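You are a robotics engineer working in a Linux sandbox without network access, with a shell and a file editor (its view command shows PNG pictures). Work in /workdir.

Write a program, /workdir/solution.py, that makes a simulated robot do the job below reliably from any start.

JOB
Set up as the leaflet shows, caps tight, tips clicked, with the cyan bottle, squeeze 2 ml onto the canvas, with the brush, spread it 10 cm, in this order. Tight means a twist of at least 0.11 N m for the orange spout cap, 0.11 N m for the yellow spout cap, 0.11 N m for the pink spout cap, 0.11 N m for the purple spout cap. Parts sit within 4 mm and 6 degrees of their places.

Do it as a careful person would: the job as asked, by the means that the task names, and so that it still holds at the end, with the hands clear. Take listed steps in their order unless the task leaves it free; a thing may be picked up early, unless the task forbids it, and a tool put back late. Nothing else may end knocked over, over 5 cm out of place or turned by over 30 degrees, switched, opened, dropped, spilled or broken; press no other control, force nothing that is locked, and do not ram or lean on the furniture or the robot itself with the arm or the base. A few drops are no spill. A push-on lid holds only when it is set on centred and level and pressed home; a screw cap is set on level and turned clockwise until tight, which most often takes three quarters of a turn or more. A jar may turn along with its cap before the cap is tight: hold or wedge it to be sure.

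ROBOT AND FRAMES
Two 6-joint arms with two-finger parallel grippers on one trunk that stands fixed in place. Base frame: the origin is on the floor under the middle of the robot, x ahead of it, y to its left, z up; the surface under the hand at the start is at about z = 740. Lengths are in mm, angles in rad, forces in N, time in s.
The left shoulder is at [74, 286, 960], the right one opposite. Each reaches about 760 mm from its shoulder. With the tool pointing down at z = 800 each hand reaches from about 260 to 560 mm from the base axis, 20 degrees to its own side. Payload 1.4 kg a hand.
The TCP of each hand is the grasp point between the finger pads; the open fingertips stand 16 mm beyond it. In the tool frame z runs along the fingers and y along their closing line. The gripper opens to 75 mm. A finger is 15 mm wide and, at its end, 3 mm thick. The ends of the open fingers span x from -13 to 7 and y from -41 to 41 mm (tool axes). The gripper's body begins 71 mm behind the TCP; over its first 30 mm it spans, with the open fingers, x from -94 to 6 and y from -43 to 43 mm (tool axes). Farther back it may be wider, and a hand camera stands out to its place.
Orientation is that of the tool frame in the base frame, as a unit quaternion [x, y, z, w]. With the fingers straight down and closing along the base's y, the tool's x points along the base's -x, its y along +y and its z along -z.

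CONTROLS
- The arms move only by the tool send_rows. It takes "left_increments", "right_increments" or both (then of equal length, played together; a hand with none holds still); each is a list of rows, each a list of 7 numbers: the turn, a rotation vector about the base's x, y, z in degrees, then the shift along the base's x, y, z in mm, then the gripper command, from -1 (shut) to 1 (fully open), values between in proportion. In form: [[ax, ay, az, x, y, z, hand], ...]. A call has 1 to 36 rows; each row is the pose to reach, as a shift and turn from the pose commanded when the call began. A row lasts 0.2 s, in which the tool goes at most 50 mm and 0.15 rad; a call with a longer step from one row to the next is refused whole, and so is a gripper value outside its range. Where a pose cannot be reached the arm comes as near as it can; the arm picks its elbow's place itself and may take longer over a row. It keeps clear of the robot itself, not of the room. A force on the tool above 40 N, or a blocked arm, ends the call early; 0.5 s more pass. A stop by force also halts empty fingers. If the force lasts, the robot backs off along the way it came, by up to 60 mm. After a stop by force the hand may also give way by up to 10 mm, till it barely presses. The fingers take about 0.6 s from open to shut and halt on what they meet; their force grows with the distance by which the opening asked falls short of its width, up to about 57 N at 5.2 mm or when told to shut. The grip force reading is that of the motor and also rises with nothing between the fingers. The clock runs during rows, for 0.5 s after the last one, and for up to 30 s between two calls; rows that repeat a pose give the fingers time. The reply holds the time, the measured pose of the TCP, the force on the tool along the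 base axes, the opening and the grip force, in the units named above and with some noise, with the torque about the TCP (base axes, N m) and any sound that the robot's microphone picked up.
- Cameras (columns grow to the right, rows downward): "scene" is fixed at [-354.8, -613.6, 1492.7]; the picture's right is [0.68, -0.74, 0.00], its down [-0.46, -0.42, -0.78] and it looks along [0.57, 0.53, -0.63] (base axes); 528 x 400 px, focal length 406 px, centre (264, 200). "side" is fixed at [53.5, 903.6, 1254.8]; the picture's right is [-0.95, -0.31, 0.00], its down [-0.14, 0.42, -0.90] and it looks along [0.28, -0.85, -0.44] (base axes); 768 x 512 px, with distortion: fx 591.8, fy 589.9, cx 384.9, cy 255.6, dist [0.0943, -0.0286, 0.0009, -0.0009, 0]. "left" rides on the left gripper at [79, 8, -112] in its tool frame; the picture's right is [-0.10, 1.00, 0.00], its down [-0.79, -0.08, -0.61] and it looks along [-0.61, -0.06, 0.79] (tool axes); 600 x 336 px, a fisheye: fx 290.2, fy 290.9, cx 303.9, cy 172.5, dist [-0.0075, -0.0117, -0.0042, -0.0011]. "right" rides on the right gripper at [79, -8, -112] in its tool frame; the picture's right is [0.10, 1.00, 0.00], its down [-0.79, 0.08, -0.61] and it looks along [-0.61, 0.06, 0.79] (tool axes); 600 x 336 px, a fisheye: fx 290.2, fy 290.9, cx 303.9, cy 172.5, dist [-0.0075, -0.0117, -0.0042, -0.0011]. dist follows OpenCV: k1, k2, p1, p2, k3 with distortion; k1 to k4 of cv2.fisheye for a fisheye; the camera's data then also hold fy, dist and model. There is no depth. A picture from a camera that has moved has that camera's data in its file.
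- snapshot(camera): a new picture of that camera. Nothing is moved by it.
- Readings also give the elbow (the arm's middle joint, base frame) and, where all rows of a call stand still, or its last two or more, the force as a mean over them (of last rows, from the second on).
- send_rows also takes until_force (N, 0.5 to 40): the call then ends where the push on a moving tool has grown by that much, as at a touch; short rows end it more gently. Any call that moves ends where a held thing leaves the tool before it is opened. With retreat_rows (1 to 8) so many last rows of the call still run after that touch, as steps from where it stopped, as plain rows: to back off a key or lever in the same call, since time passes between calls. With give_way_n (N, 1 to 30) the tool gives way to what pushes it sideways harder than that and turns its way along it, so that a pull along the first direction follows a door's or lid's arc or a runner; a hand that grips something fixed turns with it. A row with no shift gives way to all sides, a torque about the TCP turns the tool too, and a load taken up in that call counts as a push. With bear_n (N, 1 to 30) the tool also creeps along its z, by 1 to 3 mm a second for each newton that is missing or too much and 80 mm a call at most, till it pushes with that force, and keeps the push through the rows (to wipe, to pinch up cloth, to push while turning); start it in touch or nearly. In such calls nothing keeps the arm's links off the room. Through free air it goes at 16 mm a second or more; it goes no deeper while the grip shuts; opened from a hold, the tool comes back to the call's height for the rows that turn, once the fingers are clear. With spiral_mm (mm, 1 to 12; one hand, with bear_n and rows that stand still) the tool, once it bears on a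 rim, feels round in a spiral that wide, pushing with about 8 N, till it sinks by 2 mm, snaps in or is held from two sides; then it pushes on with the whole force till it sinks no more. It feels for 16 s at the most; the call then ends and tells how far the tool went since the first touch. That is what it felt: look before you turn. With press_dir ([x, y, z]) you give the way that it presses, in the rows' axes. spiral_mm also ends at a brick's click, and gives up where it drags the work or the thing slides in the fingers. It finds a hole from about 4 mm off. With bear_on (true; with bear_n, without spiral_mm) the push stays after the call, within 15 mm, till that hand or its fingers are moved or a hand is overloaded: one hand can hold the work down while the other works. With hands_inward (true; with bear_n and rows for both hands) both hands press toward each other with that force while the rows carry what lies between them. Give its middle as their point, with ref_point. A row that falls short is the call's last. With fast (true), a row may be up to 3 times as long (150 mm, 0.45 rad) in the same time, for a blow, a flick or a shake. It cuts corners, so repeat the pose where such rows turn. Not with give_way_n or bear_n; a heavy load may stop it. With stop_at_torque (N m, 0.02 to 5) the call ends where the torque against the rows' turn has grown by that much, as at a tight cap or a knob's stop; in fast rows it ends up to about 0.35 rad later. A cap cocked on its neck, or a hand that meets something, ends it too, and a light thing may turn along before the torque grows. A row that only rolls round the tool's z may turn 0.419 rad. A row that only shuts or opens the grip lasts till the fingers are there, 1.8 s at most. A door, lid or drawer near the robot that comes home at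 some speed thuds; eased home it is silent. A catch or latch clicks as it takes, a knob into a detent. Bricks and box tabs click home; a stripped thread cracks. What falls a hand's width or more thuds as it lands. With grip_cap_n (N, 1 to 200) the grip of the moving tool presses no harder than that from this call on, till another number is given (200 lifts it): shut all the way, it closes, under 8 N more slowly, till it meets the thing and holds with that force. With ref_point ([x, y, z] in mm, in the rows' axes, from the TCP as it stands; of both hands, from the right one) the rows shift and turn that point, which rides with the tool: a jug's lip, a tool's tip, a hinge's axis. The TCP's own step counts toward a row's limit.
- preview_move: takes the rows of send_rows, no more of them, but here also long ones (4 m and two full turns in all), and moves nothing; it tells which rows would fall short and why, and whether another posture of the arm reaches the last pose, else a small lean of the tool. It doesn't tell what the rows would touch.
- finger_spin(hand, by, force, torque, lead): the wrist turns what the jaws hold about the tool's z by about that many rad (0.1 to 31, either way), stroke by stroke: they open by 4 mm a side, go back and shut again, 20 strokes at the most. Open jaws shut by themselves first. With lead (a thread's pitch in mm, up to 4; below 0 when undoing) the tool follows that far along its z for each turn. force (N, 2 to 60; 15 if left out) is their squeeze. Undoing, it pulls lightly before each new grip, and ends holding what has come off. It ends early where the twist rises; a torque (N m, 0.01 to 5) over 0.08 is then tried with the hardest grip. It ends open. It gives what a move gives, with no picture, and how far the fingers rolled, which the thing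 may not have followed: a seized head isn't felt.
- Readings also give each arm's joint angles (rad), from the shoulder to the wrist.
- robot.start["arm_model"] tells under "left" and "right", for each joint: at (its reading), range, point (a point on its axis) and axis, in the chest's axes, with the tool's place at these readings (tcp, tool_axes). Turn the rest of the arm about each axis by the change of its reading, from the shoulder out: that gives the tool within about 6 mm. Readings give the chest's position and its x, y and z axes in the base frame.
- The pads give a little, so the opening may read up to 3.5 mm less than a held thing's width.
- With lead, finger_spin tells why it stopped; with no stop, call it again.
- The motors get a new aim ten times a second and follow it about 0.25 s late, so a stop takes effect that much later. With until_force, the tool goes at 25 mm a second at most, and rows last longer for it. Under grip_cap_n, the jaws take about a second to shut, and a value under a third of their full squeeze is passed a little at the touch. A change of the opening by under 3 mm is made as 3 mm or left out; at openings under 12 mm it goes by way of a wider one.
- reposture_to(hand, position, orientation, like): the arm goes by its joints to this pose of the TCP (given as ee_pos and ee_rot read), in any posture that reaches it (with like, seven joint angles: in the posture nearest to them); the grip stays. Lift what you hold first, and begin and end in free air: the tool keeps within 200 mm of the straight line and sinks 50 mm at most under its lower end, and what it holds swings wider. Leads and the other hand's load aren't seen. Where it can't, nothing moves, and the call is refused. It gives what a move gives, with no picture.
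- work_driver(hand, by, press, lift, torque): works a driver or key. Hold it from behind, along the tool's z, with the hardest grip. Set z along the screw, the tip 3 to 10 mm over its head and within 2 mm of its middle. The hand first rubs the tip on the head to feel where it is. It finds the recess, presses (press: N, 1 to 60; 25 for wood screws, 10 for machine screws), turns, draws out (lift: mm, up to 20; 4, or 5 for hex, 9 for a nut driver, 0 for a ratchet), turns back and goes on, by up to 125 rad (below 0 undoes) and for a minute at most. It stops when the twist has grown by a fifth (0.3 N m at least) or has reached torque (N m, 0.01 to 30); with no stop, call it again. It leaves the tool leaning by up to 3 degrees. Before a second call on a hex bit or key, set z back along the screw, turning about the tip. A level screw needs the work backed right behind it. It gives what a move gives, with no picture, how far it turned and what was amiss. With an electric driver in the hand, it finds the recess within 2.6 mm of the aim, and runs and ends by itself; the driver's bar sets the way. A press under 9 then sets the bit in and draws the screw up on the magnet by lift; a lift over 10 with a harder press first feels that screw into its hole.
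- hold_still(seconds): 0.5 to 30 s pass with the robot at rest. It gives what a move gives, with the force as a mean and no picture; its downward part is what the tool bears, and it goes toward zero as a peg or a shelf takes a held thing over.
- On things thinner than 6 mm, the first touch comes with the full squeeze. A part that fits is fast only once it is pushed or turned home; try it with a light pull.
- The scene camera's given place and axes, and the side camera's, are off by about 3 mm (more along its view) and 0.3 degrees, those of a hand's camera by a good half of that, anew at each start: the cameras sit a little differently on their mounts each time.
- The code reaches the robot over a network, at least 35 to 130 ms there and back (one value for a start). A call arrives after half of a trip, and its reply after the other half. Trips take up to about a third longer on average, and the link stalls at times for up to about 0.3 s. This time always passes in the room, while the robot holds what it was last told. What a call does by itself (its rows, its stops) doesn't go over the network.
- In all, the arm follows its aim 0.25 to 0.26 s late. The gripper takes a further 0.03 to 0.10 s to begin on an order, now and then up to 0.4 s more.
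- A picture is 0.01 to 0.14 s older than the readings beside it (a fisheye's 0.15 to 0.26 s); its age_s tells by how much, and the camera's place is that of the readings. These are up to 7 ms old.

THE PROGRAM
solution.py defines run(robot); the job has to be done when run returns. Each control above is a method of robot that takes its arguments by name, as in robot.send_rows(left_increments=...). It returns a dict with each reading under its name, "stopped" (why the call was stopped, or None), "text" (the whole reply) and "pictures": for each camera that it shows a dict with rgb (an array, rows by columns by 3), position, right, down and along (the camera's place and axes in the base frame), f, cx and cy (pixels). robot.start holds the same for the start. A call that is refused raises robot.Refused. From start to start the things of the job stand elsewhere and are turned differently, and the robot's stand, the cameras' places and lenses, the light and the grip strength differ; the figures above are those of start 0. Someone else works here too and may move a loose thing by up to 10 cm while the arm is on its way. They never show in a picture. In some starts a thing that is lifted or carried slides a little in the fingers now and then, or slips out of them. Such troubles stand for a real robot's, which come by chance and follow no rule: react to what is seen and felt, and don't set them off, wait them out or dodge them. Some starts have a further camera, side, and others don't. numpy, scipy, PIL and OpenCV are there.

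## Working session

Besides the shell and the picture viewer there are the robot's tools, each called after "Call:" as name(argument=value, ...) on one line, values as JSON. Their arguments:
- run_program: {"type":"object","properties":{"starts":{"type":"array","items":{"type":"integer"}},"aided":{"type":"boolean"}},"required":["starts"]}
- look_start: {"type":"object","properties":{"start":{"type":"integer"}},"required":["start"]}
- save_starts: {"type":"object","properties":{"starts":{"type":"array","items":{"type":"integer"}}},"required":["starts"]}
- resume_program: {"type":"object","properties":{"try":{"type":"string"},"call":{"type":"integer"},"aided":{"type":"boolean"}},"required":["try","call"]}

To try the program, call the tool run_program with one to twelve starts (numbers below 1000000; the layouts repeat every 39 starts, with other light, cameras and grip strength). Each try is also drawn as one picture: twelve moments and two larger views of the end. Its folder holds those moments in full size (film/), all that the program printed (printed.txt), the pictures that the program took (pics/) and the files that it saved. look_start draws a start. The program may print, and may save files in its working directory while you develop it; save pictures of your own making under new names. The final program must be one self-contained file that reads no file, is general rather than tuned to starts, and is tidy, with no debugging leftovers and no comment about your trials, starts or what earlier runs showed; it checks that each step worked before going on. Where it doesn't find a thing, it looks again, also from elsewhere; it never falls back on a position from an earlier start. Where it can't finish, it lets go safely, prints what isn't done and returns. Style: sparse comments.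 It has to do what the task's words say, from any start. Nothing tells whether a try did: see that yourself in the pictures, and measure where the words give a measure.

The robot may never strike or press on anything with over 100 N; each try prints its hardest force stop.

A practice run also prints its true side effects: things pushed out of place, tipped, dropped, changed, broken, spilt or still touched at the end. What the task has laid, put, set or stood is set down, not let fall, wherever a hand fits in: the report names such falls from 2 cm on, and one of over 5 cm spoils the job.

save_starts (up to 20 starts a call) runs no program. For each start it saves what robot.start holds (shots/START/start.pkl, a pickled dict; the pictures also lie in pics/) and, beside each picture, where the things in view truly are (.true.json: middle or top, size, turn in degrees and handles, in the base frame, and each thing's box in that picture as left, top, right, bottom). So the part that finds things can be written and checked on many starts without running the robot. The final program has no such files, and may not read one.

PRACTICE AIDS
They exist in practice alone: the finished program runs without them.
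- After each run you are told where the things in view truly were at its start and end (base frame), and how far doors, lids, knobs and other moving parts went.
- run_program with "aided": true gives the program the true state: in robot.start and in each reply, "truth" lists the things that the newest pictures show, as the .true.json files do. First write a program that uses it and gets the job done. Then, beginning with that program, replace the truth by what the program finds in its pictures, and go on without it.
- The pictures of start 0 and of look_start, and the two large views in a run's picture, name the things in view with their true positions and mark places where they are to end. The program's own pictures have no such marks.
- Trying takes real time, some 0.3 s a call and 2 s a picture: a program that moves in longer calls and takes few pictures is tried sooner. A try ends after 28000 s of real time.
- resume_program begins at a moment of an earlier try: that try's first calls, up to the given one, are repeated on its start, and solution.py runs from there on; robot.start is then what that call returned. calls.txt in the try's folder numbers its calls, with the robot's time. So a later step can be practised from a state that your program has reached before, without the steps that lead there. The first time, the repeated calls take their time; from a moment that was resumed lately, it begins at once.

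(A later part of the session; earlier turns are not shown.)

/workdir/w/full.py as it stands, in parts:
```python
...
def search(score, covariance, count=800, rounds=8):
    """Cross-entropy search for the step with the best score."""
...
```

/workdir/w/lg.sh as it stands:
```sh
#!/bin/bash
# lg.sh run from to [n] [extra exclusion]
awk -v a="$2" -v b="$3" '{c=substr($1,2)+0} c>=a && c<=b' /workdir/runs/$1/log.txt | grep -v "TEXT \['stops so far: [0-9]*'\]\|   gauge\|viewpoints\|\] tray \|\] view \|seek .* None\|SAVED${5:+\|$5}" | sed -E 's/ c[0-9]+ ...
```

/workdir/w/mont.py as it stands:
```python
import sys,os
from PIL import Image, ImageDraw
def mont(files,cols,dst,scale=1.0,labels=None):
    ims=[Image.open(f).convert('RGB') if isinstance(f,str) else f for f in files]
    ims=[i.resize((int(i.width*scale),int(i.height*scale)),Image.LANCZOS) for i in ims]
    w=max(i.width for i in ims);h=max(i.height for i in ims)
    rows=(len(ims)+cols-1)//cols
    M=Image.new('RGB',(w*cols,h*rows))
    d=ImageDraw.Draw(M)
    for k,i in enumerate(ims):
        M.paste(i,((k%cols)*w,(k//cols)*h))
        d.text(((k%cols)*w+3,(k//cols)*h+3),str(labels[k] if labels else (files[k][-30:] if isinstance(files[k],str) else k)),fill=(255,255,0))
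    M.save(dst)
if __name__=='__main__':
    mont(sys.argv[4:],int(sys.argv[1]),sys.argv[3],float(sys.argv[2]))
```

```bash
cd /workdir/w; awk '{c=substr($1,2)+0} c>=440 && c<=470' ../runs/029_start14/log.txt | grep -v "   gauge\|\] tray \|SAVED" | sed -E 's/ c[0-9]+\]/]/; s/np.float64//g; s/([0-9]\.[0-9]{2})[0-9]+/\1/g; s/  +/ /g' | cut -c1-260 | head -70
```

```text
[440 t1119] view 140 left - tray [482.84 42.23 -1.45]
[441 t1119] view 141 right - tray [482.84 42.23 -1.45]
[441 t1119] PLACED purple cap 0.96 109.00 [ 0.39 0.16 -0.79] 0.29 | TRUE [607.0, -18.0, 877.0] yaw 88.0 tilt 0
[441 t1119] sweep right 50.00 320.00 420.00
[442 t1124] sent r lag [ 2. 19. -40. 25. -4. 6.] miss [-0.2 1.8 0. ] gap 43.80 gf 0.00 F [-2.7, -0.5, -0.6] T [0.0, -0.03, 0.01] 
[443 t1124] view 142 right - tray [482.84 42.23 -1.45]
[444 t1128] sent r lag [ -1. 9. -19. 12. 0. -4.] miss [0.3 0.7 0.5] gap 43.80 gf 0.10 F [2.4, 0.9, 0.9] T [0.0, 0.03, 0.01] 
[444 t1128] settle [ 0.32 0.69 0.48 -1.57 -1.7 4.56]
[445 t1128] view 143 right - tray [482.84 42.23 -1.45]
[445 t1128] cap height 102.75
[446 t1133] sent r lag [ -300. 125. -254. 213. 1361. -1556.] miss [ 10.5 -13.5 4.3] gap 30.70 gf 60.30 F [-7.3, -5.6, 6.3] T [0.08, -0.14, 0.09] {'grip_cap_n': 200} 
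[446 t1133] TEXT ['right hand out of reach, approached as far as the arm can: row 18 (row 18: the arm would meet the other arm; short by 37.0 mm and 0.10 rad)']
[447 t1134] sent r lag [ -305. -6. 9. -22. 1407. -1687.] miss [ 8.4 -13.7 7.4] gap 30.70 gf 59.60 F [-4.7, -1.4, 16.3] T [0.07, 0.04, 0.11] {'grip_cap_n': 200} 
[447 t1134] TEXT ['right hand out of reach, approached as far as the arm can: row 5 (row 5: the arm would meet the other arm; short by 6.0 mm and 0.15 rad)', 'the right forearm leant on something, up to 6 N']
[448 t1136] sent r lag [ -309. -164. 400. -214. 1509. -1800.] miss [-12.2 -16.2 -23.3] gap 30.70 gf 60.20 F [-3.9, -4.2, -0.5] T [-0.01, -0.08, -0.07] {'grip_cap_n': 200} stopped in row 5 (right hand): the arm was blocked (forearm on the other arm); the comman
[448 t1136] TEXT ["right hand out of reach, approached as far as the arm can: row 4 (row 4: the arm can't take that pose from this posture; short by 1.0 mm and 0.05 rad)", 'the right forearm leant on something, up to 9 N', 'stops so far: 1', 'stopped in row 5 
[449 t1137] sent r lag [ 5. 0. -40. 17. -45. -2.] miss [ 1.9 -1.4 15. ] gap 34.90 gf 0.40 F [-0.2, -1.2, -0.3] T [0.01, -0.01, -0.03] 
[449 t1137] TEXT ['right hand out of reach, approached as far as the arm can: row 3 (row 3: the arm would meet the other arm; short by 15.0 mm and 0.01 rad)', 'stops so far: 1']
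[450 t1139] sent r lag [ -2. 1. 124. 0. 0. -1.] miss [ 0.1 -0.2 -0.1] gap 44.80 gf 0.00 F [0.8, 1.3, -0.3] T [-0.02, 0.03, -0.01] 
[450 t1139] TEXT ['right hand out of reach, approached as far as the arm can: row 1 (row 1: the arm would meet the other arm; short by 24.0 mm and 0.07 rad)', 'stops so far: 1']
[451 t1141] sent r lag [ 5. -5. 131. -20. -28. -20.] miss [-18.9 -14.8 -41.6] gap 44.80 gf 0.20 F [8.2, 6.4, 2.2] T [-0.07, 0.09, -0.04] 
[451 t1141] TEXT ['stops so far: 1']
[452 t1145] sent r lag [ -7. -72. 305. -56. 28. -333.] miss [-18.9 -15.2 -57. ] gap 44.80 gf 0.00 F [-5.4, -1.1, -0.8] T [0.06, -0.07, -0.06] 
[452 t1145] TEXT ['right hand out of reach, approached as far as the arm can: row 18 (row 18: the arm is stretched; short by 3.0 mm and 0.14 rad)', 'stops so far: 1']
[453 t1148] sent r lag [ 0. -23. -97. -17. -23. 7.] miss [17.4 4.2 46.5] gap 44.80 gf 0.10 F [5.0, 1.9, -0.3] T [-0.06, 0.04, 0.01] stopped in row 11 (right hand): the force on the tool passed its limit at 40 N (the readings are from after the stop); the comma
[453 t1148] TEXT ['stops so far: 2, the hardest at 40 N', 'stopped in row 11 (right hand): the force on the tool passed its limit at 40 N (the readings are from after the stop); the commanded pose is now the measured one']
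[454 t1154] sent r lag [ 2. 15. 10. 2. -2. 3.] miss [ -4.6 0.1 -12.6] gap 44.80 gf 0.10 F [3.4, 1.9, 1.6] T [-0.02, 0.03, 0.03] 
[454 t1154] TEXT ['stops so far: 2, the hardest at 40 N']
[454 t1154] settle [ -4.59 0.15 -12.6 -9.87 27.97 -0.52]
[455 t1162] sent r lag [ -1. 33. -47. 32. 5. -5.] miss [3.8 0.7 4.3] gap 44.80 gf 0.10 F [-8.5, -2.6, -1.7] T [-0.03, -0.06, -0.06] {'grip_cap_n': 200} 
[455 t1162] TEXT ['stops so far: 2, the hardest at 40 N']
[456 t1170] sent r lag [ -0. 33. -45. 32. 1. -4.] miss [3.3 0.4 3.3] gap 44.80 gf 0.00 F [-13.2, -3.2, -0.9] T [-0.03, -0.07, -0.05] {'grip_cap_n': 200} 
[456 t1170] TEXT ['stops so far: 2, the hardest at 40 N']
[457 t1170] view 144 right - tray [482.84 42.23 -1.45]
[457 t1170] cap height 99.38
[458 t1178] sent r lag [ -3. 37. -48. 41. 6. -11.] miss [ 2.2 -0.7 1.7] gap 44.80 gf 0.00 F [-12.7, -4.3, -0.8] T [0.08, -0.07, -0.01] {'grip_cap_n': 200} 
[458 t1178] TEXT ['stops so far: 2, the hardest at 40 N']
[459 t1186] sent r lag [ 2. 29. -30. 24. -1. -3.] miss [1.6 0.9 1.2] gap 44.80 gf 0.00 F [-11.6, -2.8, -0.2] T [-0.05, -0.04, -0.07] {'grip_cap_n': 200} 
[459 t1186] TEXT ['stops so far: 2, the hardest at 40 N']
[460 t1194] sent r lag [ -2. 34. -49. 40. 5. -10.] miss [ 2.8 -0.2 3.9] gap 44.50 gf 0.00 F [-8.9, -3.2, -0.8] T [0.01, -0.05, -0.04] {'grip_cap_n': 200} 
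[460 t1194] TEXT ['stops so far: 2, the hardest at 40 N']
[461 t1202] sent r lag [ 1. 38. -64. 43. -1. -6.] miss [4.6 1.2 6. ] gap 44.80 gf 0.10 F [-8.5, -2.2, -1.4] T [0.01, -0.02, -0.09] {'grip_cap_n': 200} 
[461 t1202] TEXT ['stops so far: 2, the hardest at 40 N']
[462 t1202] TRUTH short purple bottle [608.0, -18.0, 809.0] 163.00 0
[462 t1202] TRUTH purple spout cap [608.0, -18.0, 872.0] 175.00 0
[463 t1204] sent r lag [ 3. 5. 1. -2. 1. 10.] miss [1.8 2.6 7. ] gap 44.80 gf 0.10 F [-0.4, 0.7, -1.9] T [0.01, -0.1, 0.05] 
[463 t1204] TEXT ['stops so far: 2, the hardest at 40 N']
[463 t1204] give 9.98
[464 t1210] sent r lag [ -4. 26. -11. 17. 16. 3.] miss [ 0.5 -0.1 -2.3] gap 44.80 gf 0.00 F [-0.9, -0.8, -0.3] T [0.01, 0.02, -0.01] {'grip_cap_n': 200} 
[464 t1210] TEXT ['stops so far: 2, the hardest at 40 N']
[465 t1210] TRUTH short purple bottle [609.0, -19.0, 809.0] 160.00 0
[465 t1210] TRUTH purple spout cap [609.0, -19.0, 872.0] 132.00 0
[466 t1216] sent r lag [ -4. 24. -13. 13. 14. 1.] miss [ 1.9 0.4 -0. ] gap 44.50 gf 0.10 F [-3.5, -1.1, -0.8] T [0.01, -0.03, -0.06] {'grip_cap_n': 200} 
[466 t1216] TEXT ['stops so far: 2, the hardest at 40 N']
[467 t1216] TRUTH short purple bottle [608.0, -19.0, 809.0] 156.00 0
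[467 t1216] TRUTH purple spout cap [608.0, -19.0, 871.0] 88.00 0
[468 t1223] sent r lag [ -4. 27. -16. 16. 17. 4.] miss [ 1.7 1. -0.6] gap 44.80 gf 0.10 F [-5.9, -2.2, 0.1] T [0.05, -0.03, -0.04] {'grip_cap_n': 200} 
[468 t1223] TEXT ['stops so far: 2, the hardest at 40 N']
[469 t1223] TRUTH short purple bottle [609.0, -19.0, 809.0] 130.00 0
[469 t1223] TRUTH purple spout cap [609.0, -19.0, 871.0] 45.00 0
[470 t1223] view 145 right - tray [482.84 42.23 -1.45]
[470 t1223] cap height 96.77
```

```bash
cd /workdir/w; awk '{c=substr($1,2)+0} c>=471 && c<=530' ../runs/029_start14/log.txt | grep -v "   gauge\|\] tray \|SAVED\|TEXT \['stops so far: [0-9]*, the hardest at 40 N'\]\|viewpoints\|\] view " | sed -E 's/ c[0-9]+\]/]/; s/np.float64//g; s/([0-9]\.[0-9]{2})[0-9]+/\1/g; s/  +/ /g; s/ T \[[^]]*\]//' | cut -c1-230 | head -64
```

```text
[471 t1225] sent r lag [-2. 3. 1. 5. 11. 8.] miss [0.6 1.1 7.6] gap 44.80 gf 0.00 F [-1.2, -0.1, 0.0] 
[471 t1225] STEP orange tip
[472 t1228] sent r lag [ -6. -7. 32. -22. 8. 17.] miss [ 0.6 -0.9 1.7] gap 9.60 gf 0.00 F [-0.4, 1.0, -1.0] 
[473 t1228] refit orange tip 1.00 34.00 [-0.64 0.49 -0. 0. -0. -0. ] [0.82 0.49]
[473 t1228] plan orange tip 8.99 right [ 328.37 -163.75] 16.00
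[474 t1232] sent r lag [ -4. 24. 6. -17. 13. 2.] miss [ 3.2 0.6 -4.5] gap 26.60 gf 0.10 F [-1.0, -0.6, 0.4] 
[475 t1232] refit orange tip 1.00 49.00 [ 0.14 0.3 0.02 -0. 0. 0. ] [0.67 0.42]
[476 t1236] sent r lag [-3. 17. 3. -9. 13. 10.] miss [ 3. 1. -0.8] gap 26.60 gf 0.00 F [-0.6, 0.0, 0.5] 
[476 t1236] settle [ 3. 1.04 -0.83 17.44 -8.26 -8.45]
[477 t1238] sent r lag [-5. 18. -4. -3. 16. 9.] miss [ 1.4 -0.3 0.8] gap 26.60 gf 0.10 F [-1.7, 0.4, -0.7] 
[477 t1238] at grasp [ 1.45 -0.27 0.78] | TRUE [559.0, -227.0, 749.0] yaw 22.0 tilt 0 [ 557.85 -236.7 740.09]
[478 t1239] sent r lag [-5. 19. -2. -4. 13. 10.] miss [ 0.8 -0.3 -0.1] gap 11.50 gf 60.10 F [-2.78, -0.25, 0.29] {'grip_cap_n': 200.0} 
[479 t1241] sent r lag [-4. 7. -1. -2. 12. 12.] miss [2. 0.2 5.4] gap 11.50 gf 60.00 F [0.1, 0.0, -0.8] 
[480 t1244] sent l lag [-46. -57. 50. -20. -33. -8.] miss [ -1.9 -22.3 2.6] gap 9.00 gf 0.10 F [-1.5, -1.6, -2.5] 
[481 t1249] sent r lag [ -6. 34. 12. -34. 14. 6.] miss [ 0.3 -0.3 -5.9] gap 11.50 gf 60.20 F [2.4, 1.8, 1.7] 
[482 t1249] slid? orange tip 2.00 0.89 0.00 
[482 t1249] measured orange tip ((0.99), (19.0)) [ 328.31 -163. 771.11] lean 0.25 | TRUE [329.0, -159.0, 780.0] yaw 42.0 tilt 3
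[483 t1254] sent r lag [ -2. 29. 6. -26. 10. 12.] miss [ 1.1 1. -3.4] gap 11.50 gf 60.00 F [0.8, 0.7, -1.2] 
[483 t1254] settle [ 1.08 0.96 -3.38 3.44 -2.96 -2.49]
[484 t1255] sent r lag [ -4. 41. 5. -25. 13. 12.] miss [ 1.3 0.7 -3.2] gap 11.50 gf 59.90 F [-1.1, -0.3, 2.1] 
[484 t1255] down [-1.13 -0.73 0.4 -0.13 -0.08 0.11]
[485 t1256] sent r lag [ -4. 36. 5. -27. 13. 14.] miss [ 2.4 1.3 -2.1] gap 24.60 gf 0.00 F [-0.88, -0.79, 0.53] 
[486 t1258] sent r lag [ -4. 17. 10. -27. 13. 10.] miss [ 1.9 1.2 -1.1] gap 24.60 gf 0.00 F [2.3, 2.6, -2.4] 
[487 t1261] sent r lag [ 0. 19. 14. -13. 8. 9.] miss [-1.1 -0.3 -2.9] gap 9.00 gf 0.10 F [-0.9, -0.1, -0.2] 
[488 t1261] refit orange tip 1.00 27.00 [ 0.41 1.37 -0. 0. -0. 0. ] [0.66 0.65]
[488 t1261] plan orange tip 2.35 left direct 42.00
[489 t1265] sent r lag [-16. -8. 37. -20. 22. 10.] miss [-4.7 -0.8 -2. ] gap 9.00 gf 0.20 F [4.9, -0.6, 2.8] 
[490 t1270] sent l lag [ -9. 49. -65. -11. -47. 35.] miss [ -0.1 -19.1 -3.5] gap 27.20 gf 0.00 F [0.5, -0.2, 1.0] 
[491 t1270] refit orange tip 1.00 44.00 [-0.21 -0.38 0.12 -0. -0. -0. ] [0.88 1.16]
[492 t1274] sent l lag [ -8. 40. -78. 7. -48. 31.] miss [ 1.2 -21.5 2.4] gap 27.20 gf 0.10 F [0.0, -0.3, -0.3] 
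[492 t1274] settle [ 1.15 -21.54 2.4 -31.42 -2.5 -61.56]
[492 t1274] TROUBLE something is in the hand's way
[493 t1275] sent l lag [ -9. 40. -76. 5. -48. 31.] miss [ 0.7 -21.3 2. ] gap 39.00 gf 0.10 F [-1.02, 1.89, 0.58] 
[494 t1277] sent l lag [-10. 33. -69. 11. -37. 27.] miss [ 1. -19. 3.9] gap 39.00 gf 0.00 F [1.4, -1.9, -0.4] 
[495 t1282] sent l lag [-42. -55. 43. -19. -44. 3.] miss [ -0.6 -21.9 4. ] gap 39.00 gf 0.00 F [1.3, 0.5, -0.3] 
[496 t1285] sent r lag [ -3. 20. 20. -21. 10. 3.] miss [-0.6 -1.1 -4.8] gap 9.00 gf 0.00 F [0.9, -0.9, -0.2] 
[497 t1285] refit orange tip 1.00 27.00 [ 0.2 0.35 -0.01 0. -0. 0. ] [0.62 0.61]
[497 t1285] plan orange tip 2.33 left direct 42.00
[498 t1289] sent r lag [-15. -7. 33. -20. 22. 10.] miss [-4.2 -0.8 -1.3] gap 9.00 gf 0.00 F [0.0, 0.1, -1.0] 
[499 t1294] sent l lag [ -9. 51. -75. 3. -45. 36.] miss [ 0.3 -19.7 -2.4] gap 27.20 gf 0.10 F [0.8, -1.4, 0.2] 
[500 t1294] refit orange tip 1.00 44.00 [ 0.18 -0.31 0.18 -0. -0. -0. ] [0.89 1.16]
[501 t1298] sent l lag [ -9. 40. -79. 12. -46. 33.] miss [ 0.8 -20.9 2.2] gap 27.20 gf 0.20 F [0.6, -0.6, 0.0] 
[501 t1298] settle [ 0.82 -20.95 2.2 -26.67 -3.12 -62.18]
[501 t1298] TROUBLE something is in the hand's way
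[502 t1300] sent l lag [ -9. 39. -75. 5. -45. 32.] miss [ 1.2 -21.1 2.5] gap 39.00 gf 0.00 F [-1.1, 1.35, 0.53] 
[503 t1301] sent l lag [ -9. 33. -70. 11. -36. 25.] miss [ 1.2 -19. 3.9] gap 39.00 gf 0.10 F [0.4, -0.9, -0.8] 
[504 t1307] sent l lag [-45. -54. 43. -16. -44. -4.] miss [ -0.8 -23.3 3.5] gap 39.00 gf 0.10 F [-0.9, -0.8, -2.3] 
[505 t1310] sent r lag [ -2. 18. 26. -28. 7. 8.] miss [-0.7 -0.7 -5.8] gap 9.00 gf 0.00 F [0.6, -0.6, -0.6] 
[506 t1310] refit orange tip 1.00 27.00 [-0.46 0.3 -0.01 0. -0. 0. ] [0.61 0.59]
[506 t1310] plan orange tip 2.33 left direct 42.00
[507 t1313] sent r lag [-10. -10. 38. -24. 15. 11.] miss [-4.2 -0.2 -1.7] gap 9.00 gf 0.00 F [2.0, 0.6, -0.5] 
[508 t1319] sent l lag [-10. 49. -72. -1. -43. 33.] miss [ 0.3 -19.6 -2.1] gap 27.20 gf 0.00 F [-0.6, 1.0, 0.7] 
[509 t1319] refit orange tip 1.00 44.00 [ 1.33 0.42 0.15 -0. -0.01 -0. ] [0.89 1.17]
[510 t1323] sent l lag [ -4. 40. -78. 8. -53. 33.] miss [ 2.2 -20.7 2.3] gap 27.20 gf 0.10 F [0.5, 0.0, 1.6] 
[510 t1323] settle [ 2.2 -20.78 2.31 -31.85 -0.3 -62.69]
[510 t1323] TROUBLE something is in the hand's way
[511 t1324] sent l lag [ -5. 40. -72. 1. -55. 35.] miss [ 1.1 -20.5 1.6] gap 39.00 gf 0.10 F [-0.17, 0.3, -0.2] 
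[512 t1326] sent l lag [ -8. 32. -70. 10. -37. 29.] miss [ 1.9 -18.9 4.7] gap 39.00 gf 0.10 F [1.1, -1.4, -1.1] 
[513 t1331] sent l lag [-46. -55. 38. -15. -43. -5.] miss [ -0.3 -23.1 5. ] gap 39.00 gf 0.10 F [-0.1, -0.4, -0.8] 
[514 t1334] sent r lag [ -2. 22. 22. -23. 6. 6.] miss [-0.7 -1.3 -5.8] gap 9.00 gf 0.10 F [-0.6, -0.1, 0.8] 
[515 t1334] refit orange tip 1.00 27.00 [-1.12 -0.48 -0.03 0.01 -0. 0. ] [0.59 0.58]
[515 t1334] plan orange tip 2.33 left direct 42.00
[516 t1338] sent r lag [-11. -10. 34. -22. 17. 13.] miss [-4. -0.3 -0.8] gap 9.00 gf 0.10 F [2.3, 0.9, 1.8] 
[517 t1343] sent l lag [ -9. 52. -79. 6. -44. 31.] miss [ 0.5 -20. -2.4] gap 27.20 gf 0.00 F [-0.1, -0.7, 0.6] 
```

```bash
cd /workdir/w; grep -n "STEP squeez\|TROUBLE\|GAVE\|plan cyan\|set aside\|seek cyan [^N]" ../runs/029_start3/log.txt | cut -c1-200 | head -30; ./lg.sh 029_start3 640 660 40; tail -5 ../runs/029_start3/printed.txt; ls ../runs/029_start3 ../runs/029_start3/film
```

```text
51:[26 t48 c32] seek cyan bottle (0.82, array([ 514.61, -307.24,  740.33]))
483:[181 t410 c75] TROUBLE the yellow bottle slipped from the fingers
1571:[645 t1555 c140] STEP squeezing the paint
1590:[654 t1585 c142] TROUBLE the cyan bottle slipped from the fingers
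1606:[656 t1588 c144] seek cyan bottle (0.6, array([653.05, -93.27, 804.84]))
1615:[660 t1596 c145] seek cyan bottle None
1622:[662 t1602 c146] seek cyan bottle None
1635:[664 t1605 c148] seek cyan bottle (0.65, array([570.59, -36.51, 757.54]))
1651:[668 t1613 c151] seek cyan bottle (0.38, array([ 546.36, -101.31,  755.05]))
1660:[670 t1618 c152] seek cyan bottle (0.5, array([ 414.29, -116.4 ,  781.6 ]))
1673:[673 t1624 c154] seek cyan bottle (0.4, array([424.7 , -99.38, 753.67]))
1683:[675 t1631 c155] seek cyan bottle (0.54, array([ 570.01, -106.17,  777.86]))
1705:[679 t1639 c160] seek cyan bottle (0.36, array([525.8 , -99.84, 751.14]))
1712:[681 t1649 c161] seek cyan bottle (0.5, array([565.71, 183.84, 777.81]))
1723:[685 t1657 c162] seek cyan bottle (0.42, array([410.35, 190.85, 784.71]))
1735:[687 t1661 c163] seek cyan bottle (0.5, array([ 555.19, -112.44,  781.34]))
1754:[691 t1669 c166] seek cyan bottle (0.3, array([410.37, -97.42, 784.55]))
1762:[693 t1675 c167] seek cyan bottle (0.5, array([ 549.41, -112.55,  779.22]))
1776:[697 t1682 c170] seek cyan bottle (0.38, array([ 525.25, -102.05,  751.58]))
1788:[699 t1688 c172] seek cyan bottle (0.48, array([727.86, -79.64, 761.99]))
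1796:[703 t1698 c172] seek cyan bottle None
1806:[705 t1705 c173] seek cyan bottle (0.63, array([ 603.13, -251.03,  761.95]))
1813:[709 t1714 c174] seek cyan bottle None
1828:[711 t1716 c177] seek cyan bottle (0.68, array([ 553.66, -106.94,  774.72]))
1842:[715 t1726 c179] seek cyan bottle (0.22, array([639.41, -93.48, 777.3 ]))
1851:[717 t1732 c180] seek cyan bottle (0.23, array([639.92, -83.62, 799.15]))
1862:[719 t1738 c182] seek cyan bottle (0.44, array([422.6 , 111.68, 755.4 ]))
1869:[721 t1742 c183] seek cyan bottle (0.64, array([ 412.76, -110.  ,  777.41]))
1885:[726 t1756 c185] seek cyan bottle (0.36, array([497.75, -99.27, 752.1 ]))
1889:[728 t1764 c186] seek cyan bottle None
[640 t1549] sent l miss [-1.5 -0. -3.1] gap 17.40 gf 57.30 
[640 t1549] touched [ 1.45 0.02 1.05 0.12 -0.26 -0.03]
[642 t1553] sent l miss [ 0.3 0.3 -2.3] gap 36.60 gf 0.10 
[644 t1555] sent l miss [-0.6 1.1 1.8] gap 36.60 gf 0.00 
[645 t1555] refit canvas 0.84 60.00 [-1.21 -0.2 0.03 0.03 0. 0.59] [0.45 0.4 ]
[645 t1555] PLACED canvas [-1.16 -0.2 0. 0. 0. 0.6 ] | TRUE [478.0, 50.0, 823.0] yaw -89.0 tilt 0 [480.86 45.07]
[645 t1555] STEP squeezing the paint
[645 t1555] painting 1 7.39 1.72 right 37.00 60.00 22.00 15.00
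[645 t1555] painting -1 7.07 4.74 left 37.00 -144.00 30.00 67.00
[646 t1564] sent r miss [-1.7 0.5 -2.8] gap 59.10 gf 0.10 
[647 t1564] refit cyan bottle 1.00 67.00 [-0.05 0.61 0.08 -0.01 -0. -0. ] [1.14 0.76]
[648 t1568] sent r miss [-0.1 1.7 -1.3] gap 59.10 gf 0.10 
[648 t1568] settle [-0.08 1.69 -1.26 1.3 3.4 1.39]
[649 t1570] sent r miss [ 0.4 0.9 -0.2] gap 59.10 gf 0.10 
[649 t1570] at grasp [ 0.4 0.86 -0.16] [ 514.56 -306.63 740.41]
[650 t1573] sent r miss [-0.6 1. -1.5] gap 44.10 gf 6.60 {'grip_cap_n': 2.0} 
[651 t1574] sent r miss [4.5 0. 7.3] gap 44.10 gf 6.20 
[652 t1574] slid? cyan bottle 3.00 0.93 0.00 
[652 t1574] measured cyan bottle ((1.0), (47.0)) [ 507.58 -306.94 763.59] lean 1.38 
[653 t1582] sent r miss [-24.9 47.8 -23.5] gap 16.70 gf 0.00 stopped in row 29 (right hand): the held thing left the tool; the commanded pose is now the measured one
[654 t1585] sent r miss [ 0.1 -0.5 -0.7] gap 0.00 gf 17.40 
[654 t1585] TROUBLE the cyan bottle slipped from the fingers
[655 t1588] sent r miss [-0.2 -1.6 4.2] gap 10.00 gf 0.00 
[656 t1588] find cyan bottle [641.86 -85.61 777.3 ] 9.21 0.31 47.00
[656 t1588] find cyan bottle [675.59 -71.04 740. ] 0.00 0.41 16.00
[656 t1588] find cyan bottle [693.67 -63.22 740. ] 90.00 0.38 47.00
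[656 t1588] find cyan bottle [693.67 -63.22 740. ] 90.00 0.51 31.00
[656 t1588] find cyan bottle [462.47 -95.68 755.7 ] 2.22 0.34 42.00
[656 t1588] find cyan bottle [465.83 -89.24 755.7 ] 85.23 0.55 67.00
[656 t1588] find cyan bottle [465.83 -89.24 755.7 ] 93.71 0.49 66.00
[656 t1588] find cyan bottle [573.55 -55.08 777.3 ] 7.89 0.51 50.00
[656 t1588] find cyan bottle [586.14 -44.81 777.3 ] 84.94 0.60 69.00
[656 t1588] find cyan bottle [586.14 -44.81 777.3 ] 88.82 0.31 66.00
[656 t1588] find cyan bottle [539.24 -83.07 831.8 ] 2.68 0.45 52.00
[656 t1588] seek cyan bottle (0.6, array([653.05, -93.27, 804.84]))
[657 t1592] sent r miss [ 0.9 0.4 -1.9] gap 10.00 gf 0.00 
[659 t1596] sent r miss [ 0.2 -1.4 4.1] gap 10.00 gf 0.10 
[660 t1596] find cyan bottle [639.34 17.91 777.3 ] 89.93 0.16 45.00
[660 t1596] find cyan bottle [639.34 17.91 777.3 ] 86.03 0.18 108.00
GAVE UP squeezing the paint the cyan bottle cannot be reached
GAVE UP cyan bottle back the cyan bottle cannot be reached
GAVE UP spreading the paint the paint is not spread far enough
volume 0.00 reach 0
../runs/029_start3:
calls.txt
film
film.png
log.txt
pics
printed.txt
replies.pkl
solution.py
state_brush_back.pkl
state_canvas.pkl
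state_checking_the_canvas.pkl
state_cyan_bottle_back.pkl
state_drip_cup.pkl
state_end.pkl
state_orange_bottle.pkl
state_orange_cap.pkl
state_orange_tip.pkl
state_pink_bottle.pkl
state_pink_cap.pkl
state_pink_tip.pkl
state_purple_bottle.pkl
state_purple_cap.pkl
state_purple_tip.pkl
state_riser_1.pkl
state_riser_2.pkl
state_riser_3.pkl
state_riser_4.pkl
state_spreading_the_paint.pkl
state_squeezing_the_paint.pkl
state_survey.pkl
state_yellow_bottle.pkl
state_yellow_cap.pkl
state_yellow_tip.pkl
v

../runs/029_start3/film:
00_0s.png
01_113s.png
02_198s.png
03_398s.png
04_720s.png
05_896s.png
06_1043s.png
07_1125s.png
08_1270s.png
09_1742s.png
10_1932s.png
11_2231s.png
```

```bash
cd /workdir/w; grep -n "TROUBLE\|GAVE\|plan cyan\|set aside" ../runs/029_start3/log.txt | cut -c1-200 | head -20; grep "seek cyan" ../runs/029_start3/log.txt | tail -8 | cut -c1-120;  python mont.py 2 1.3 /tmp/m.png ../runs/029_start3/film/09_1742s.png ../runs/029_start3/film/11_2231s.png
```

```text
483:[181 t410 c75] TROUBLE the yellow bottle slipped from the fingers
1590:[654 t1585 c142] TROUBLE the cyan bottle slipped from the fingers
1923:[737 t1789 c190] plan cyan bottle inf None direct None
1924:[737 t1789 c191] set aside cyan bottle inf None None
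1925:[737 t1789 c191] TROUBLE the cyan bottle cannot be reached
1929:[738 t1789 c192] plan cyan bottle inf None direct None
1930:[738 t1789 c193] set aside cyan bottle inf None None
1931:[738 t1789 c193] TROUBLE the cyan bottle cannot be reached
1935:[739 t1789 c194] plan cyan bottle inf None direct None
1936:[739 t1789 c195] set aside cyan bottle inf None None
1937:[739 t1789 c195] TROUBLE the cyan bottle cannot be reached
1941:[740 t1789 c197] plan cyan bottle inf None direct None
1942:[740 t1789 c197] set aside cyan bottle inf None None
1943:[740 t1789 c197] TROUBLE the cyan bottle cannot be reached
1944:[740 t1789 c197] GAVE UP squeezing the paint the cyan bottle cannot be reached
1950:[741 t1789 c199] plan cyan bottle inf None direct None
1951:[741 t1789 c199] set aside cyan bottle inf None None
1952:[741 t1789 c199] TROUBLE the cyan bottle cannot be reached
1956:[742 t1789 c200] plan cyan bottle inf None direct None
1957:[742 t1789 c201] set aside cyan bottle inf None None
[715 t1726 c179] seek cyan bottle (0.22, array([639.41, -93.48, 777.3 ]))
[717 t1732 c180] seek cyan bottle (0.23, array([639.92, -83.62, 799.15]))
[719 t1738 c182] seek cyan bottle (0.44, array([422.6 , 111.68, 755.4 ]))
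[721 t1742 c183] seek cyan bottle (0.64, array([ 412.76, -110.  ,  777.41]))
[726 t1756 c185] seek cyan bottle (0.36, array([497.75, -99.27, 752.1 ]))
[728 t1764 c186] seek cyan bottle None
[730 t1769 c187] seek cyan bottle (0.45, array([ 426.24, -115.17,  778.77]))
[734 t1778 c189] seek cyan bottle (0.45, array([ 547.24, -103.76,  771.21]))
```

View /tmp/m.png

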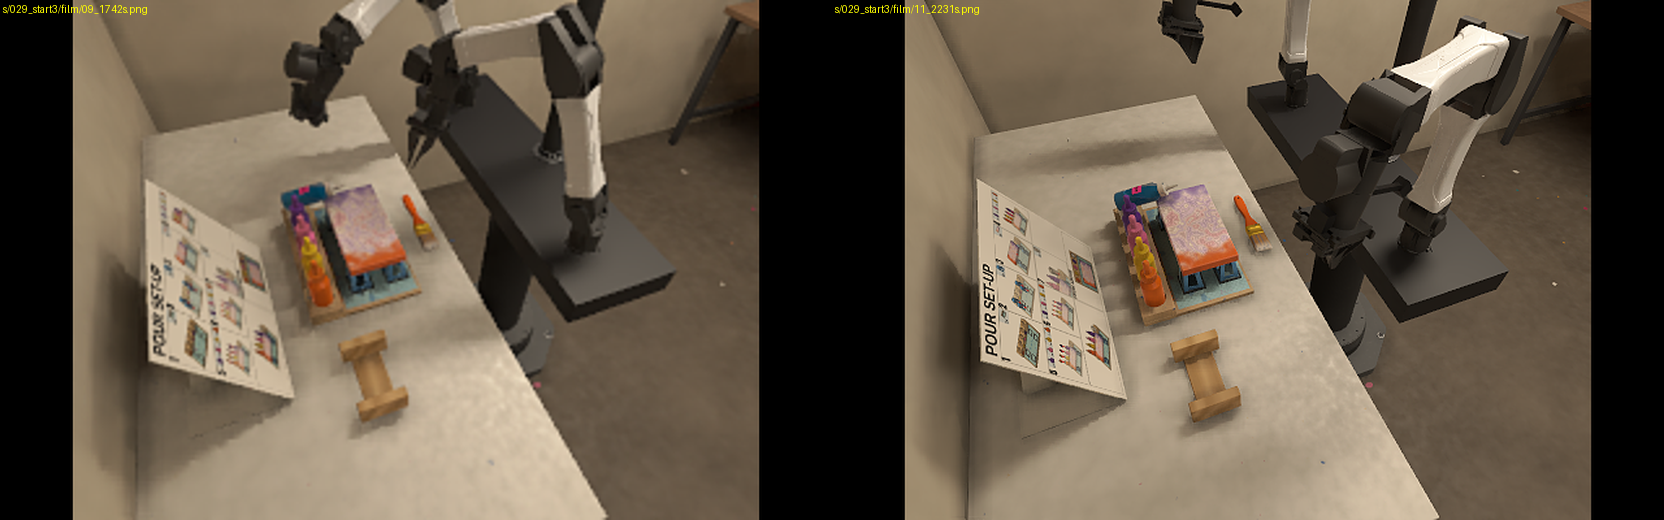

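```bash
cd /workdir/runs; grep -l "" 0[12]*/log.txt | wc -l; for f in 0[12]*/log.txt; do grep -H "left the tool; " $f | grep -v TEXT | sed -E 's/lag \[[^]]*\] //; s/F \[.*T \[[^]]*\]//; s/; the commanded.*//' | cut -c1-170; done; grep -H "slipped from" 0[12]*/log.txt | grep -v "029_start\(13\|17\|22\|26\)" | cut -c1-130
```

```text
81
021_start5/log.txt:[117 t313 c54]   sent r miss [ -8.  -15.1  29.2] gap 9.20 gf 0.00   stopped in row 11 (right hand): the held thing left the tool
025_start13/log.txt:[595 t1338 c132]   sent r miss [ 92.5 130.4  53. ] gap 33.60 gf 0.10   stopped in row 5 (right hand): the held thing left the tool
025_start14/log.txt:[80 t200 c58]   sent l miss [ 0.3  2.2 -5.3] gap 0.00 gf 0.10   stopped in row 6 (left hand): the held thing left the tool
025_start18/log.txt:[578 t1354 c129]   sent r miss [ 1.   0.4 -0.1] gap 42.90 gf 5.80   stopped in row 11 (right hand): the held thing left the tool
028_start0/log.txt:[162 t419 c92]   sent l miss [ 81.5 240.5 -43.5] gap 14.80 gf 0.00   stopped in row 6 (left hand): the held thing left the tool
028_start0/log.txt:[174 t447 c96]   sent l miss [ 61.7 233.  -44.9] gap 14.80 gf 0.10   stopped in row 6 (left hand): the held thing left the tool
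029_start13/log.txt:[617 t1475 c141]   sent r miss [-16.2  25.  -12.2] gap 28.30 gf 0.10   stopped in row 16 (right hand): the held thing left the tool
029_start13/log.txt:[666 t1600 c151]   sent r miss [ 0.7 -3.  -6.2] gap 15.10 gf 0.00   stopped in row 7 (right hand): the held thing left the tool
029_start3/log.txt:[180 t407 c75]   sent l miss [-0.3  4.  -6.2] gap 6.30 gf 0.10   stopped in row 5 (left hand): the held thing left the tool
029_start3/log.txt:[653 t1582 c142]   sent r miss [-24.9  47.8 -23.5] gap 16.70 gf 0.00   stopped in row 29 (right hand): the held thing left the tool
025_start13/log.txt:[596 t1340 c132] TROUBLE the cyan bottle slipped from the fingers
025_start14/log.txt:[81 t202 c58] TROUBLE the riser slipped from the fingers
028_start0/log.txt:[75 t185 c55] TROUBLE the orange cap slipped from the fingers
028_start0/log.txt:[112 t268 c61] TROUBLE the drip cup slipped from the fingers
028_start0/log.txt:[143 t371 c87] TROUBLE the cyan bottle slipped from the fingers
028_start0/log.txt:[163 t422 c92] TROUBLE the cyan bottle slipped from the fingers
028_start0/log.txt:[175 t449 c96] TROUBLE the cyan bottle slipped from the fingers
028_start6/log.txt:[38 t106 c55] TROUBLE the riser slipped from the fingers
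029_start3/log.txt:[181 t410 c75] TROUBLE the yellow bottle slipped from the fingers
029_start3/log.txt:[654 t1585 c142] TROUBLE the cyan bottle slipped from the fingers
```

```bash
cd /workdir/w; grep -n "STEP squeez" ../runs/029_start13/log.txt | cut -c1-60; n=$(grep "STEP squeez" ../runs/029_start13/log.txt | sed -E 's/^\[([0-9]+) .*/\1/'); ./lg.sh 029_start13 $n $((n+30)) 44 "find cyan"
```

```text
1574:[608 t1446 c139] STEP squeezing the paint
[608 t1446] refit canvas 0.83 51.00 [ 1.73 1.34 -0.17 -0.01 -0.03 -0.4 ] [1.04 1.12]
[608 t1446] PLACED canvas [0.78 0.81 0. 0. 0. 0.67] | TRUE [428.0, -1.0, 823.0] yaw -89.0 tilt 0 [431.8 -0.78]
[608 t1446] STEP squeezing the paint
[608 t1446] painting 1 7.21 1.30 right 37.00 72.00 30.00 7.00
[608 t1446] painting -1 6.87 2.78 right 16.00 -60.00 30.00 46.00
[609 t1455] sent r miss [-1.1 -1.3 -2.6] gap 59.40 gf 0.00 
[610 t1455] refit cyan bottle 1.00 66.00 [ 0.42 0.98 0.13 0. 0. -0. ] [1.07 0.76]
[611 t1460] sent r miss [0.6 0.5 0.8] gap 59.40 gf 0.10 
[611 t1460] settle [ 0.59 0.45 0.78 0.24 -5.17 -1.69]
[612 t1462] sent r miss [ 0.2 -0.2 0.6] gap 59.40 gf 0.00 
[612 t1462] at grasp [ 0.19 -0.22 0.56] [ 441.13 -290.78 740.46]
[613 t1464] sent r miss [0.5 0.3 0.6] gap 44.80 gf 3.00 {'grip_cap_n': 2.0} 
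[614 t1466] sent r miss [ 4.1 -0.3 5.4] gap 44.80 gf 3.70 
[615 t1466] slid? cyan bottle 3.00 0.94 0.00 
[615 t1466] measured cyan bottle ((1.0), (46.0)) [ 436.42 -290.43 768.1 ] lean 1.31 
[616 t1471] sent r miss [-94.3 216.4 -30. ] gap 44.80 gf 3.30 
[617 t1475] sent r miss [-16.2 25. -12.2] gap 28.30 gf 0.10 stopped in row 16 (right hand): the held thing left the tool; the commanded pose is now the measured one
[617 t1475] TEXT ['heard: thud, thud', 'stopped in row 16 (right hand): the held thing left the tool; the commanded pose is now the measured one']
[618 t1478] sent r miss [0.9 1.1 1.3] gap 0.00 gf 26.20 
[618 t1478] TROUBLE the cyan bottle slipped from the fingers
[619 t1481] sent l miss [-1.5 -0.4 -0.6] gap 9.00 gf 0.00 
[620 t1481] refit brush 0.00 86.00 [0. 0. 0. 0. 0. 0.] [4. 4.]
[620 t1481] seek cyan bottle (0.72, array([277.33, 123.76, 762.09]))
[622 t1488] sent r miss [-4.7 -1.6 -0.5] gap 0.00 gf 25.90 
[623 t1492] sent l miss [-2.3 0.9 -0.5] gap 9.00 gf 0.00 
[624 t1492] seek cyan bottle (0.84, array([277.6 , 124.45, 762.08]))
[625 t1498] sent l miss [-3. -1.7 0.7] gap 9.00 gf 0.10 
[626 t1502] sent r miss [-1.9 -0.1 -1.9] gap 10.10 gf 0.00 
[628 t1506] sent l miss [-2.4 -0.2 -0.1] gap 9.00 gf 0.10 
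[630 t1510] sent l miss [-1.9 0.1 -1. ] gap 9.00 gf 0.10 
[633 t1510] refit cyan bottle 0.99 90.00 [-1.01 -0.42 -0.11 0. 0. 0.13] [0.55 0.5 ]
[633 t1510] plan cyan bottle 4.96 right direct 66.00
[634 t1516] sent r miss [-0. -1.9 -3.2] gap 58.80 gf 0.10 
[635 t1516] refit cyan bottle 0.86 105.00 [ 0.55 -0.01 -0.09 -0. -0. 0.33] [0.83 0.83]
[636 t1521] sent r miss [-0.1 -0.8 -1.5] gap 58.80 gf 0.00 
[636 t1521] settle [-0.06 -0.75 -1.45 -3.06 -2.07 1.23]
[637 t1523] sent r miss [ 0.7 -0.7 -2.1] gap 58.80 gf 0.00 
[637 t1523] at grasp [ 0.67 -0.64 -2.04] [277.13 124.03 761.87]
[638 t1525] sent r miss [ 0.8 -0.5 -1.8] gap 45.10 gf 5.80 {'grip_cap_n': 2.0} 
```

```bash
cd /workdir/runs; for d in 024_* 025_* 026_* 027_* 029_*; do [ -f $d/log.txt ] || continue; s=$(grep "grip_cap_n': \(2.0\|1[0-9].[05]\)}\|DOSE " $d/log.txt | sed -E "s/^\[[0-9]+ t([0-9]+) .*gap ([0-9.]+)0 gf ([0-9.]+)0 .*grip_cap_n': ([0-9.]+).*/c\4:\3/; s/^.*DOSE [0-9.]+ volume ([0-9.]+).*/=\1 /" | head -22 | tr '\n' ' '); [ -n "$s" ] && echo "$d $s" | sed 's/c2.0:/r/g; s/c12.0:/S/g' | cut -c1-230; done; cat /workdir/w/t78.py
```

```text
024_start0 r57.2 r57.2 r56.5 r5.4 c10.5:6.0 r6.3 =0.00  S11.6 r6.1 =1.31  r6.1 =3.68  
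024_start1 r57.8 r5.9 c10.5:6.1 r6.0 =0.00  S11.7 r6.4 =1.30  r6.2 =3.45  
024_start15 r52.5 r53.0 r5.5 c10.5:10.2 r5.6 =1.66  r6.1 =3.12  
024_start3 r57.3 r5.9 c10.5:10.6 r6.4 =1.84  r6.6 =1.87  r6.4 =3.62  
024_start36 r36.2 r52.8 r52.7 r52.8 r6.0 c10.5:52.1 =10.45  
024_start6 r53.0 r3.4 c10.5:5.4 =0.00  S5.9 =0.59  =0.87  =1.70  =2.31  
025_start13 r57.1 r0.0 r57.4 r0.0 r57.1 r0.0 r56.8 r0.1 r57.0 r0.2 r56.9 r0.0 r56.9 r57.2 r57.0 r0.0 r0.0 r0.0 r0.1 r0.0 r0.1 r0.0 
025_start16 r44.2 r0.1 r56.9 r0.1 r56.8 r0.0 r56.5 r0.1 r56.6 r0.1 r56.4 r0.0 r57.2 r57.0 r57.4 r57.2 r0.2 r57.1 r0.0 r57.1 r0.1 r56.5 
025_start17 r0.0 r0.1 r0.0 r0.1 r0.1 r0.0 r0.0 r0.1 r0.1 r59.0 r58.4 r58.7 r0.0 r0.0 r0.0 r0.1 r0.1 r0.2 r0.0 r0.1 r0.0 r0.1 
025_start18 r57.1 r0.1 r56.8 r0.0 r56.9 r0.1 r57.0 r0.0 r57.2 r0.0 r56.7 r57.3 r56.9 r57.3 r0.1 r57.3 r0.1 r57.2 r0.1 r57.3 r0.1 r0.0 
025_start19 r0.1 r0.1 r0.0 r0.1 r0.0 r0.0 r0.0 r0.1 r60.1 r59.3 r60.2 r0.0 r0.0 r0.0 r0.0 r0.0 r0.1 r0.1 r0.0 r0.2 r59.7 r59.5 
025_start20 r0.0 r0.1 r0.1 r0.2 r0.0 r0.1 r0.0 r0.2 r57.4 r56.8 r56.8 r0.0 r0.0 r0.1 r0.0 r0.0 r0.2 r0.0 r0.1 r57.0 r56.9 r57.2 
025_start21 r52.7 r0.0 r52.6 r0.1 r53.2 r0.1 r52.4 r0.0 r53.2 r0.0 r53.1 r0.0 r53.1 r52.9 r53.2 r53.2 r0.0 r52.7 r0.1 r52.7 r0.1 r52.4 
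025_start22 r52.0 r0.0 r52.2 r0.1 r51.7 r0.0 r51.6 r0.1 r52.3 r0.1 r51.7 r51.4 r52.0 r52.1 r0.1 r52.1 r0.0 r52.5 r0.0 r51.7 r0.1 r51.9 
025_start24 r0.1 r0.1 r0.0 r0.0 r0.1 r0.0 r0.1 r0.2 r0.1 r0.1 r53.1 r53.1 r52.6 r0.0 r0.1 r0.1 r0.0 r0.0 r0.1 r0.0 r0.0 r0.0 
025_start25 r0.2 r0.1 r0.0 r0.0 r0.1 r0.1 r0.0 r0.1 r0.1 r58.1 r57.8 r58.5 r0.0 r0.1 r0.1 r0.1 r0.1 r0.0 r0.0 r0.1 r0.0 r0.1 
025_start26 r59.2 r0.1 r58.9 r0.1 r58.5 r0.1 r58.7 r0.1 r0.0 r0.1 r59.3 r59.3 r59.0 r58.8 r0.0 r59.4 r0.1 r59.5 r0.0 r58.8 r0.1 r0.1 
029_start13 r57.0 r0.1 r56.6 r0.1 r57.4 r0.1 r56.6 r0.2 r0.0 r0.0 r0.1 r0.1 r0.0 r0.1 r0.0 r0.1 r0.0 r0.1 r0.0 r0.1 r0.0 r0.0 
029_start14 r0.0 r0.0 r0.0 r0.1 r0.2 r0.0 r0.1 r0.1 r0.1 r0.1 r0.1 r0.1 r0.1 r0.1 r0.0 r0.0 r0.1 r0.0 r0.1 r0.1 r0.1 r0.1 
029_start17 r0.1 r0.1 r0.1 r0.1 r0.1 r0.0 r0.0 r0.1 r0.1 r0.2 r0.1 r0.0 r0.0 r0.1 r0.0 r0.1 r0.0 r0.0 r0.1 r0.2 r0.2 r0.1 
029_start22 r51.5 r0.0 r52.5 r0.1 r51.8 r0.0 r52.3 r0.1 r52.2 r0.1 r0.1 r0.0 r0.0 r51.6 r0.1 r51.8 r0.1 r51.9 r0.0 r52.0 r0.1 r52.1 
029_start25 r0.0 r0.0 r0.1 r0.0 r0.0 r0.1 r0.0 r0.1 r0.1 r0.1 r0.0 r0.1 r0.0 r0.1 r0.1 r0.0 r0.1 r0.0 r0.2 r0.0 r0.1 r0.1 
029_start26 r58.9 r0.0 r59.4 r0.0 r58.5 r0.0 r58.7 r0.1 r58.7 r0.1 r59.5 r0.0 r0.0 r0.2 r0.0 r59.7 r0.1 r58.3 r0.1 r58.8 r0.1 r59.2 
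029_start28 r0.0 r0.0 r0.1 r0.1 r0.2 r0.0 r0.0 r0.0 r0.1 r0.0 r0.0 r0.2 r0.1 r0.1 r0.0 r0.0 r0.1 r0.1 r0.1 r0.0 r0.0 r0.1 
029_start3 r0.0 r0.1 r0.0 r0.1 r0.1 r0.1 r0.1 r0.1 r0.0 r0.0 r0.0 r0.1 r0.0 r0.1 r0.1 r0.1 r0.0 r0.1 r0.0 r0.0 r0.1 r0.1 
from dev import *
for run,lo,hi in ('025_start16',1064,1087),('029_start25',628,638),('029_start13',659,665):
    R=replies(run); print(run)
    for i in range(lo,hi):
        n,k,r=R[i]; inc=k.get('right_increments')
        if inc: print(i,'rows',len(inc),'dt %.2f'%(r['t']-R[i-1][2].get('t',np.nan)),k.get('grip_cap_n'),'|shift| %.3f turn %.3f'%(norm(np.array(inc[0][3:6])),norm(np.array(inc[0][:3]))),inc[0][6],r['right_grip_force'],r['right_finger_gap'])
        else: print(i,n)
```

```bash
cd /workdir/w; cat > t80.py <<'E'
import glob,re,sys
for f in sorted(glob.glob('/workdir/runs/02[4-9]*/log.txt')+glob.glob('/workdir/runs/03*/log.txt')):
    if len(sys.argv)>1 and not any(a in f for a in sys.argv[1:]): continue
    out=[];on=False
    for l in open(f):
        if 'STEP' in l: on='squeez' in l
        if not on: continue
        m=re.search(r"gap ([\d.]+) gf ([\d.]+).*grip_cap_n': ([\d.]+)",l)
        if m: out.append(f"c{float(m[3]):g}:{float(m[2]):g}@{float(m[1]):g}")
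        m=re.search(r"DOSE.* volume ([\d.]+)",l)
        if m: out.append(f"={m[1]} |")
    if out: print(f.split('/')[-2],' '.join(out[:17]))
E
python t80.py
```

```text
025_start13 c2:6@44.5
025_start16 c2:6.2@43.6 c12:11.1@43.2 c2:5.8@43.6 =1.79 | c12:11.2@43.2 c2:6.7@43.6 =3.06 | c12:11.1@43.2 c2:6.2@43.2 =1.77 | c12:11.1@43.2 c2:5.9@43.2 =4.04 | c12:10.8@43.2 c2:5.6@43.2 =0.71 | c12:10.8@43.2
025_start17 c2:6.3@44.9 c12:11.3@44.7 c2:6.9@44.8 =1.54 | c2:6.3@44.8 =3.27 |
025_start18 c2:1.7@44.3 c2:6.6@42.9 c12:11.2@42.9 c2:6.2@42.9 =1.30 | c2:6@42.9 =2.71 |
025_start19 c2:6.1@43.7 c12:11.4@43.7 c2:6.1@43.7 =1.99 | c2:5.9@43.7 =4.22 |
025_start20 c2:5.8@44.4 c12:11.4@44.4 c2:5.6@44.4 =2.59 |
025_start21 c2:5.5@43.5 c12:10.7@43.5 c2:6@43.5 =1.54 | c2:5.9@43.5 =2.62 |
025_start22 c2:5.7@44.7 c12:10.1@44.3 c2:5.6@44.3 =1.70 | c2:5.1@44.3 =3.65 |
025_start24 c2:5.2@45 c12:10.6@45 c2:5.8@45 =1.61 | c2:5@45 =3.36 |
025_start26 c2:6.9@44.2 c12:11.9@44.2 c2:6.5@44.2 =2.26 |
029_start13 c2:3@44.8 c2:5.8@45.1 c2:6.1@44.2 c12:11.2@44 c2:6@44 =0.96 | c2:2.3@43.1 c2:6.1@42.6 c2:3.9@43.4 c2:5.5@42.8 c2:5.5@42.6 c2:5.5@42.6 c2:6.2@42.6 c2:6.6@42.6 c2:5.9@42.6 c2:5.9@42.6 c2:6.3@42.6
029_start14 c2:6.4@44.2 c2:23.5@42.6 c2:6.8@42.6 c2:6.5@42.6 c2:24.8@42.6
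029_start17 c2:7.1@43.2 c2:6.1@44.8 c2:6.9@43.8 c12:11.4@43.7 c2:6.4@43.7 =2.04 |
029_start22 c2:3.5@44.7 c12:14.8@44.5 c2:5.6@44.5 =4.03 |
029_start25 c2:6.2@44.6 c12:11.5@44.6 c2:6.4@44.6 =1.84 | c2:6.4@44.6 =3.22 |
029_start26 c2:5.6@44.4 c12:11.6@44.4 c2:6.9@44.4 =3.03 |
029_start28 c2:6.1@44.6 c2:5.7@44.6 c12:11.1@44.3 c2:6.1@44.6 =1.76 | c2:6.1@44.6 =3.56 |
029_start3 c2:6.6@44.1
```

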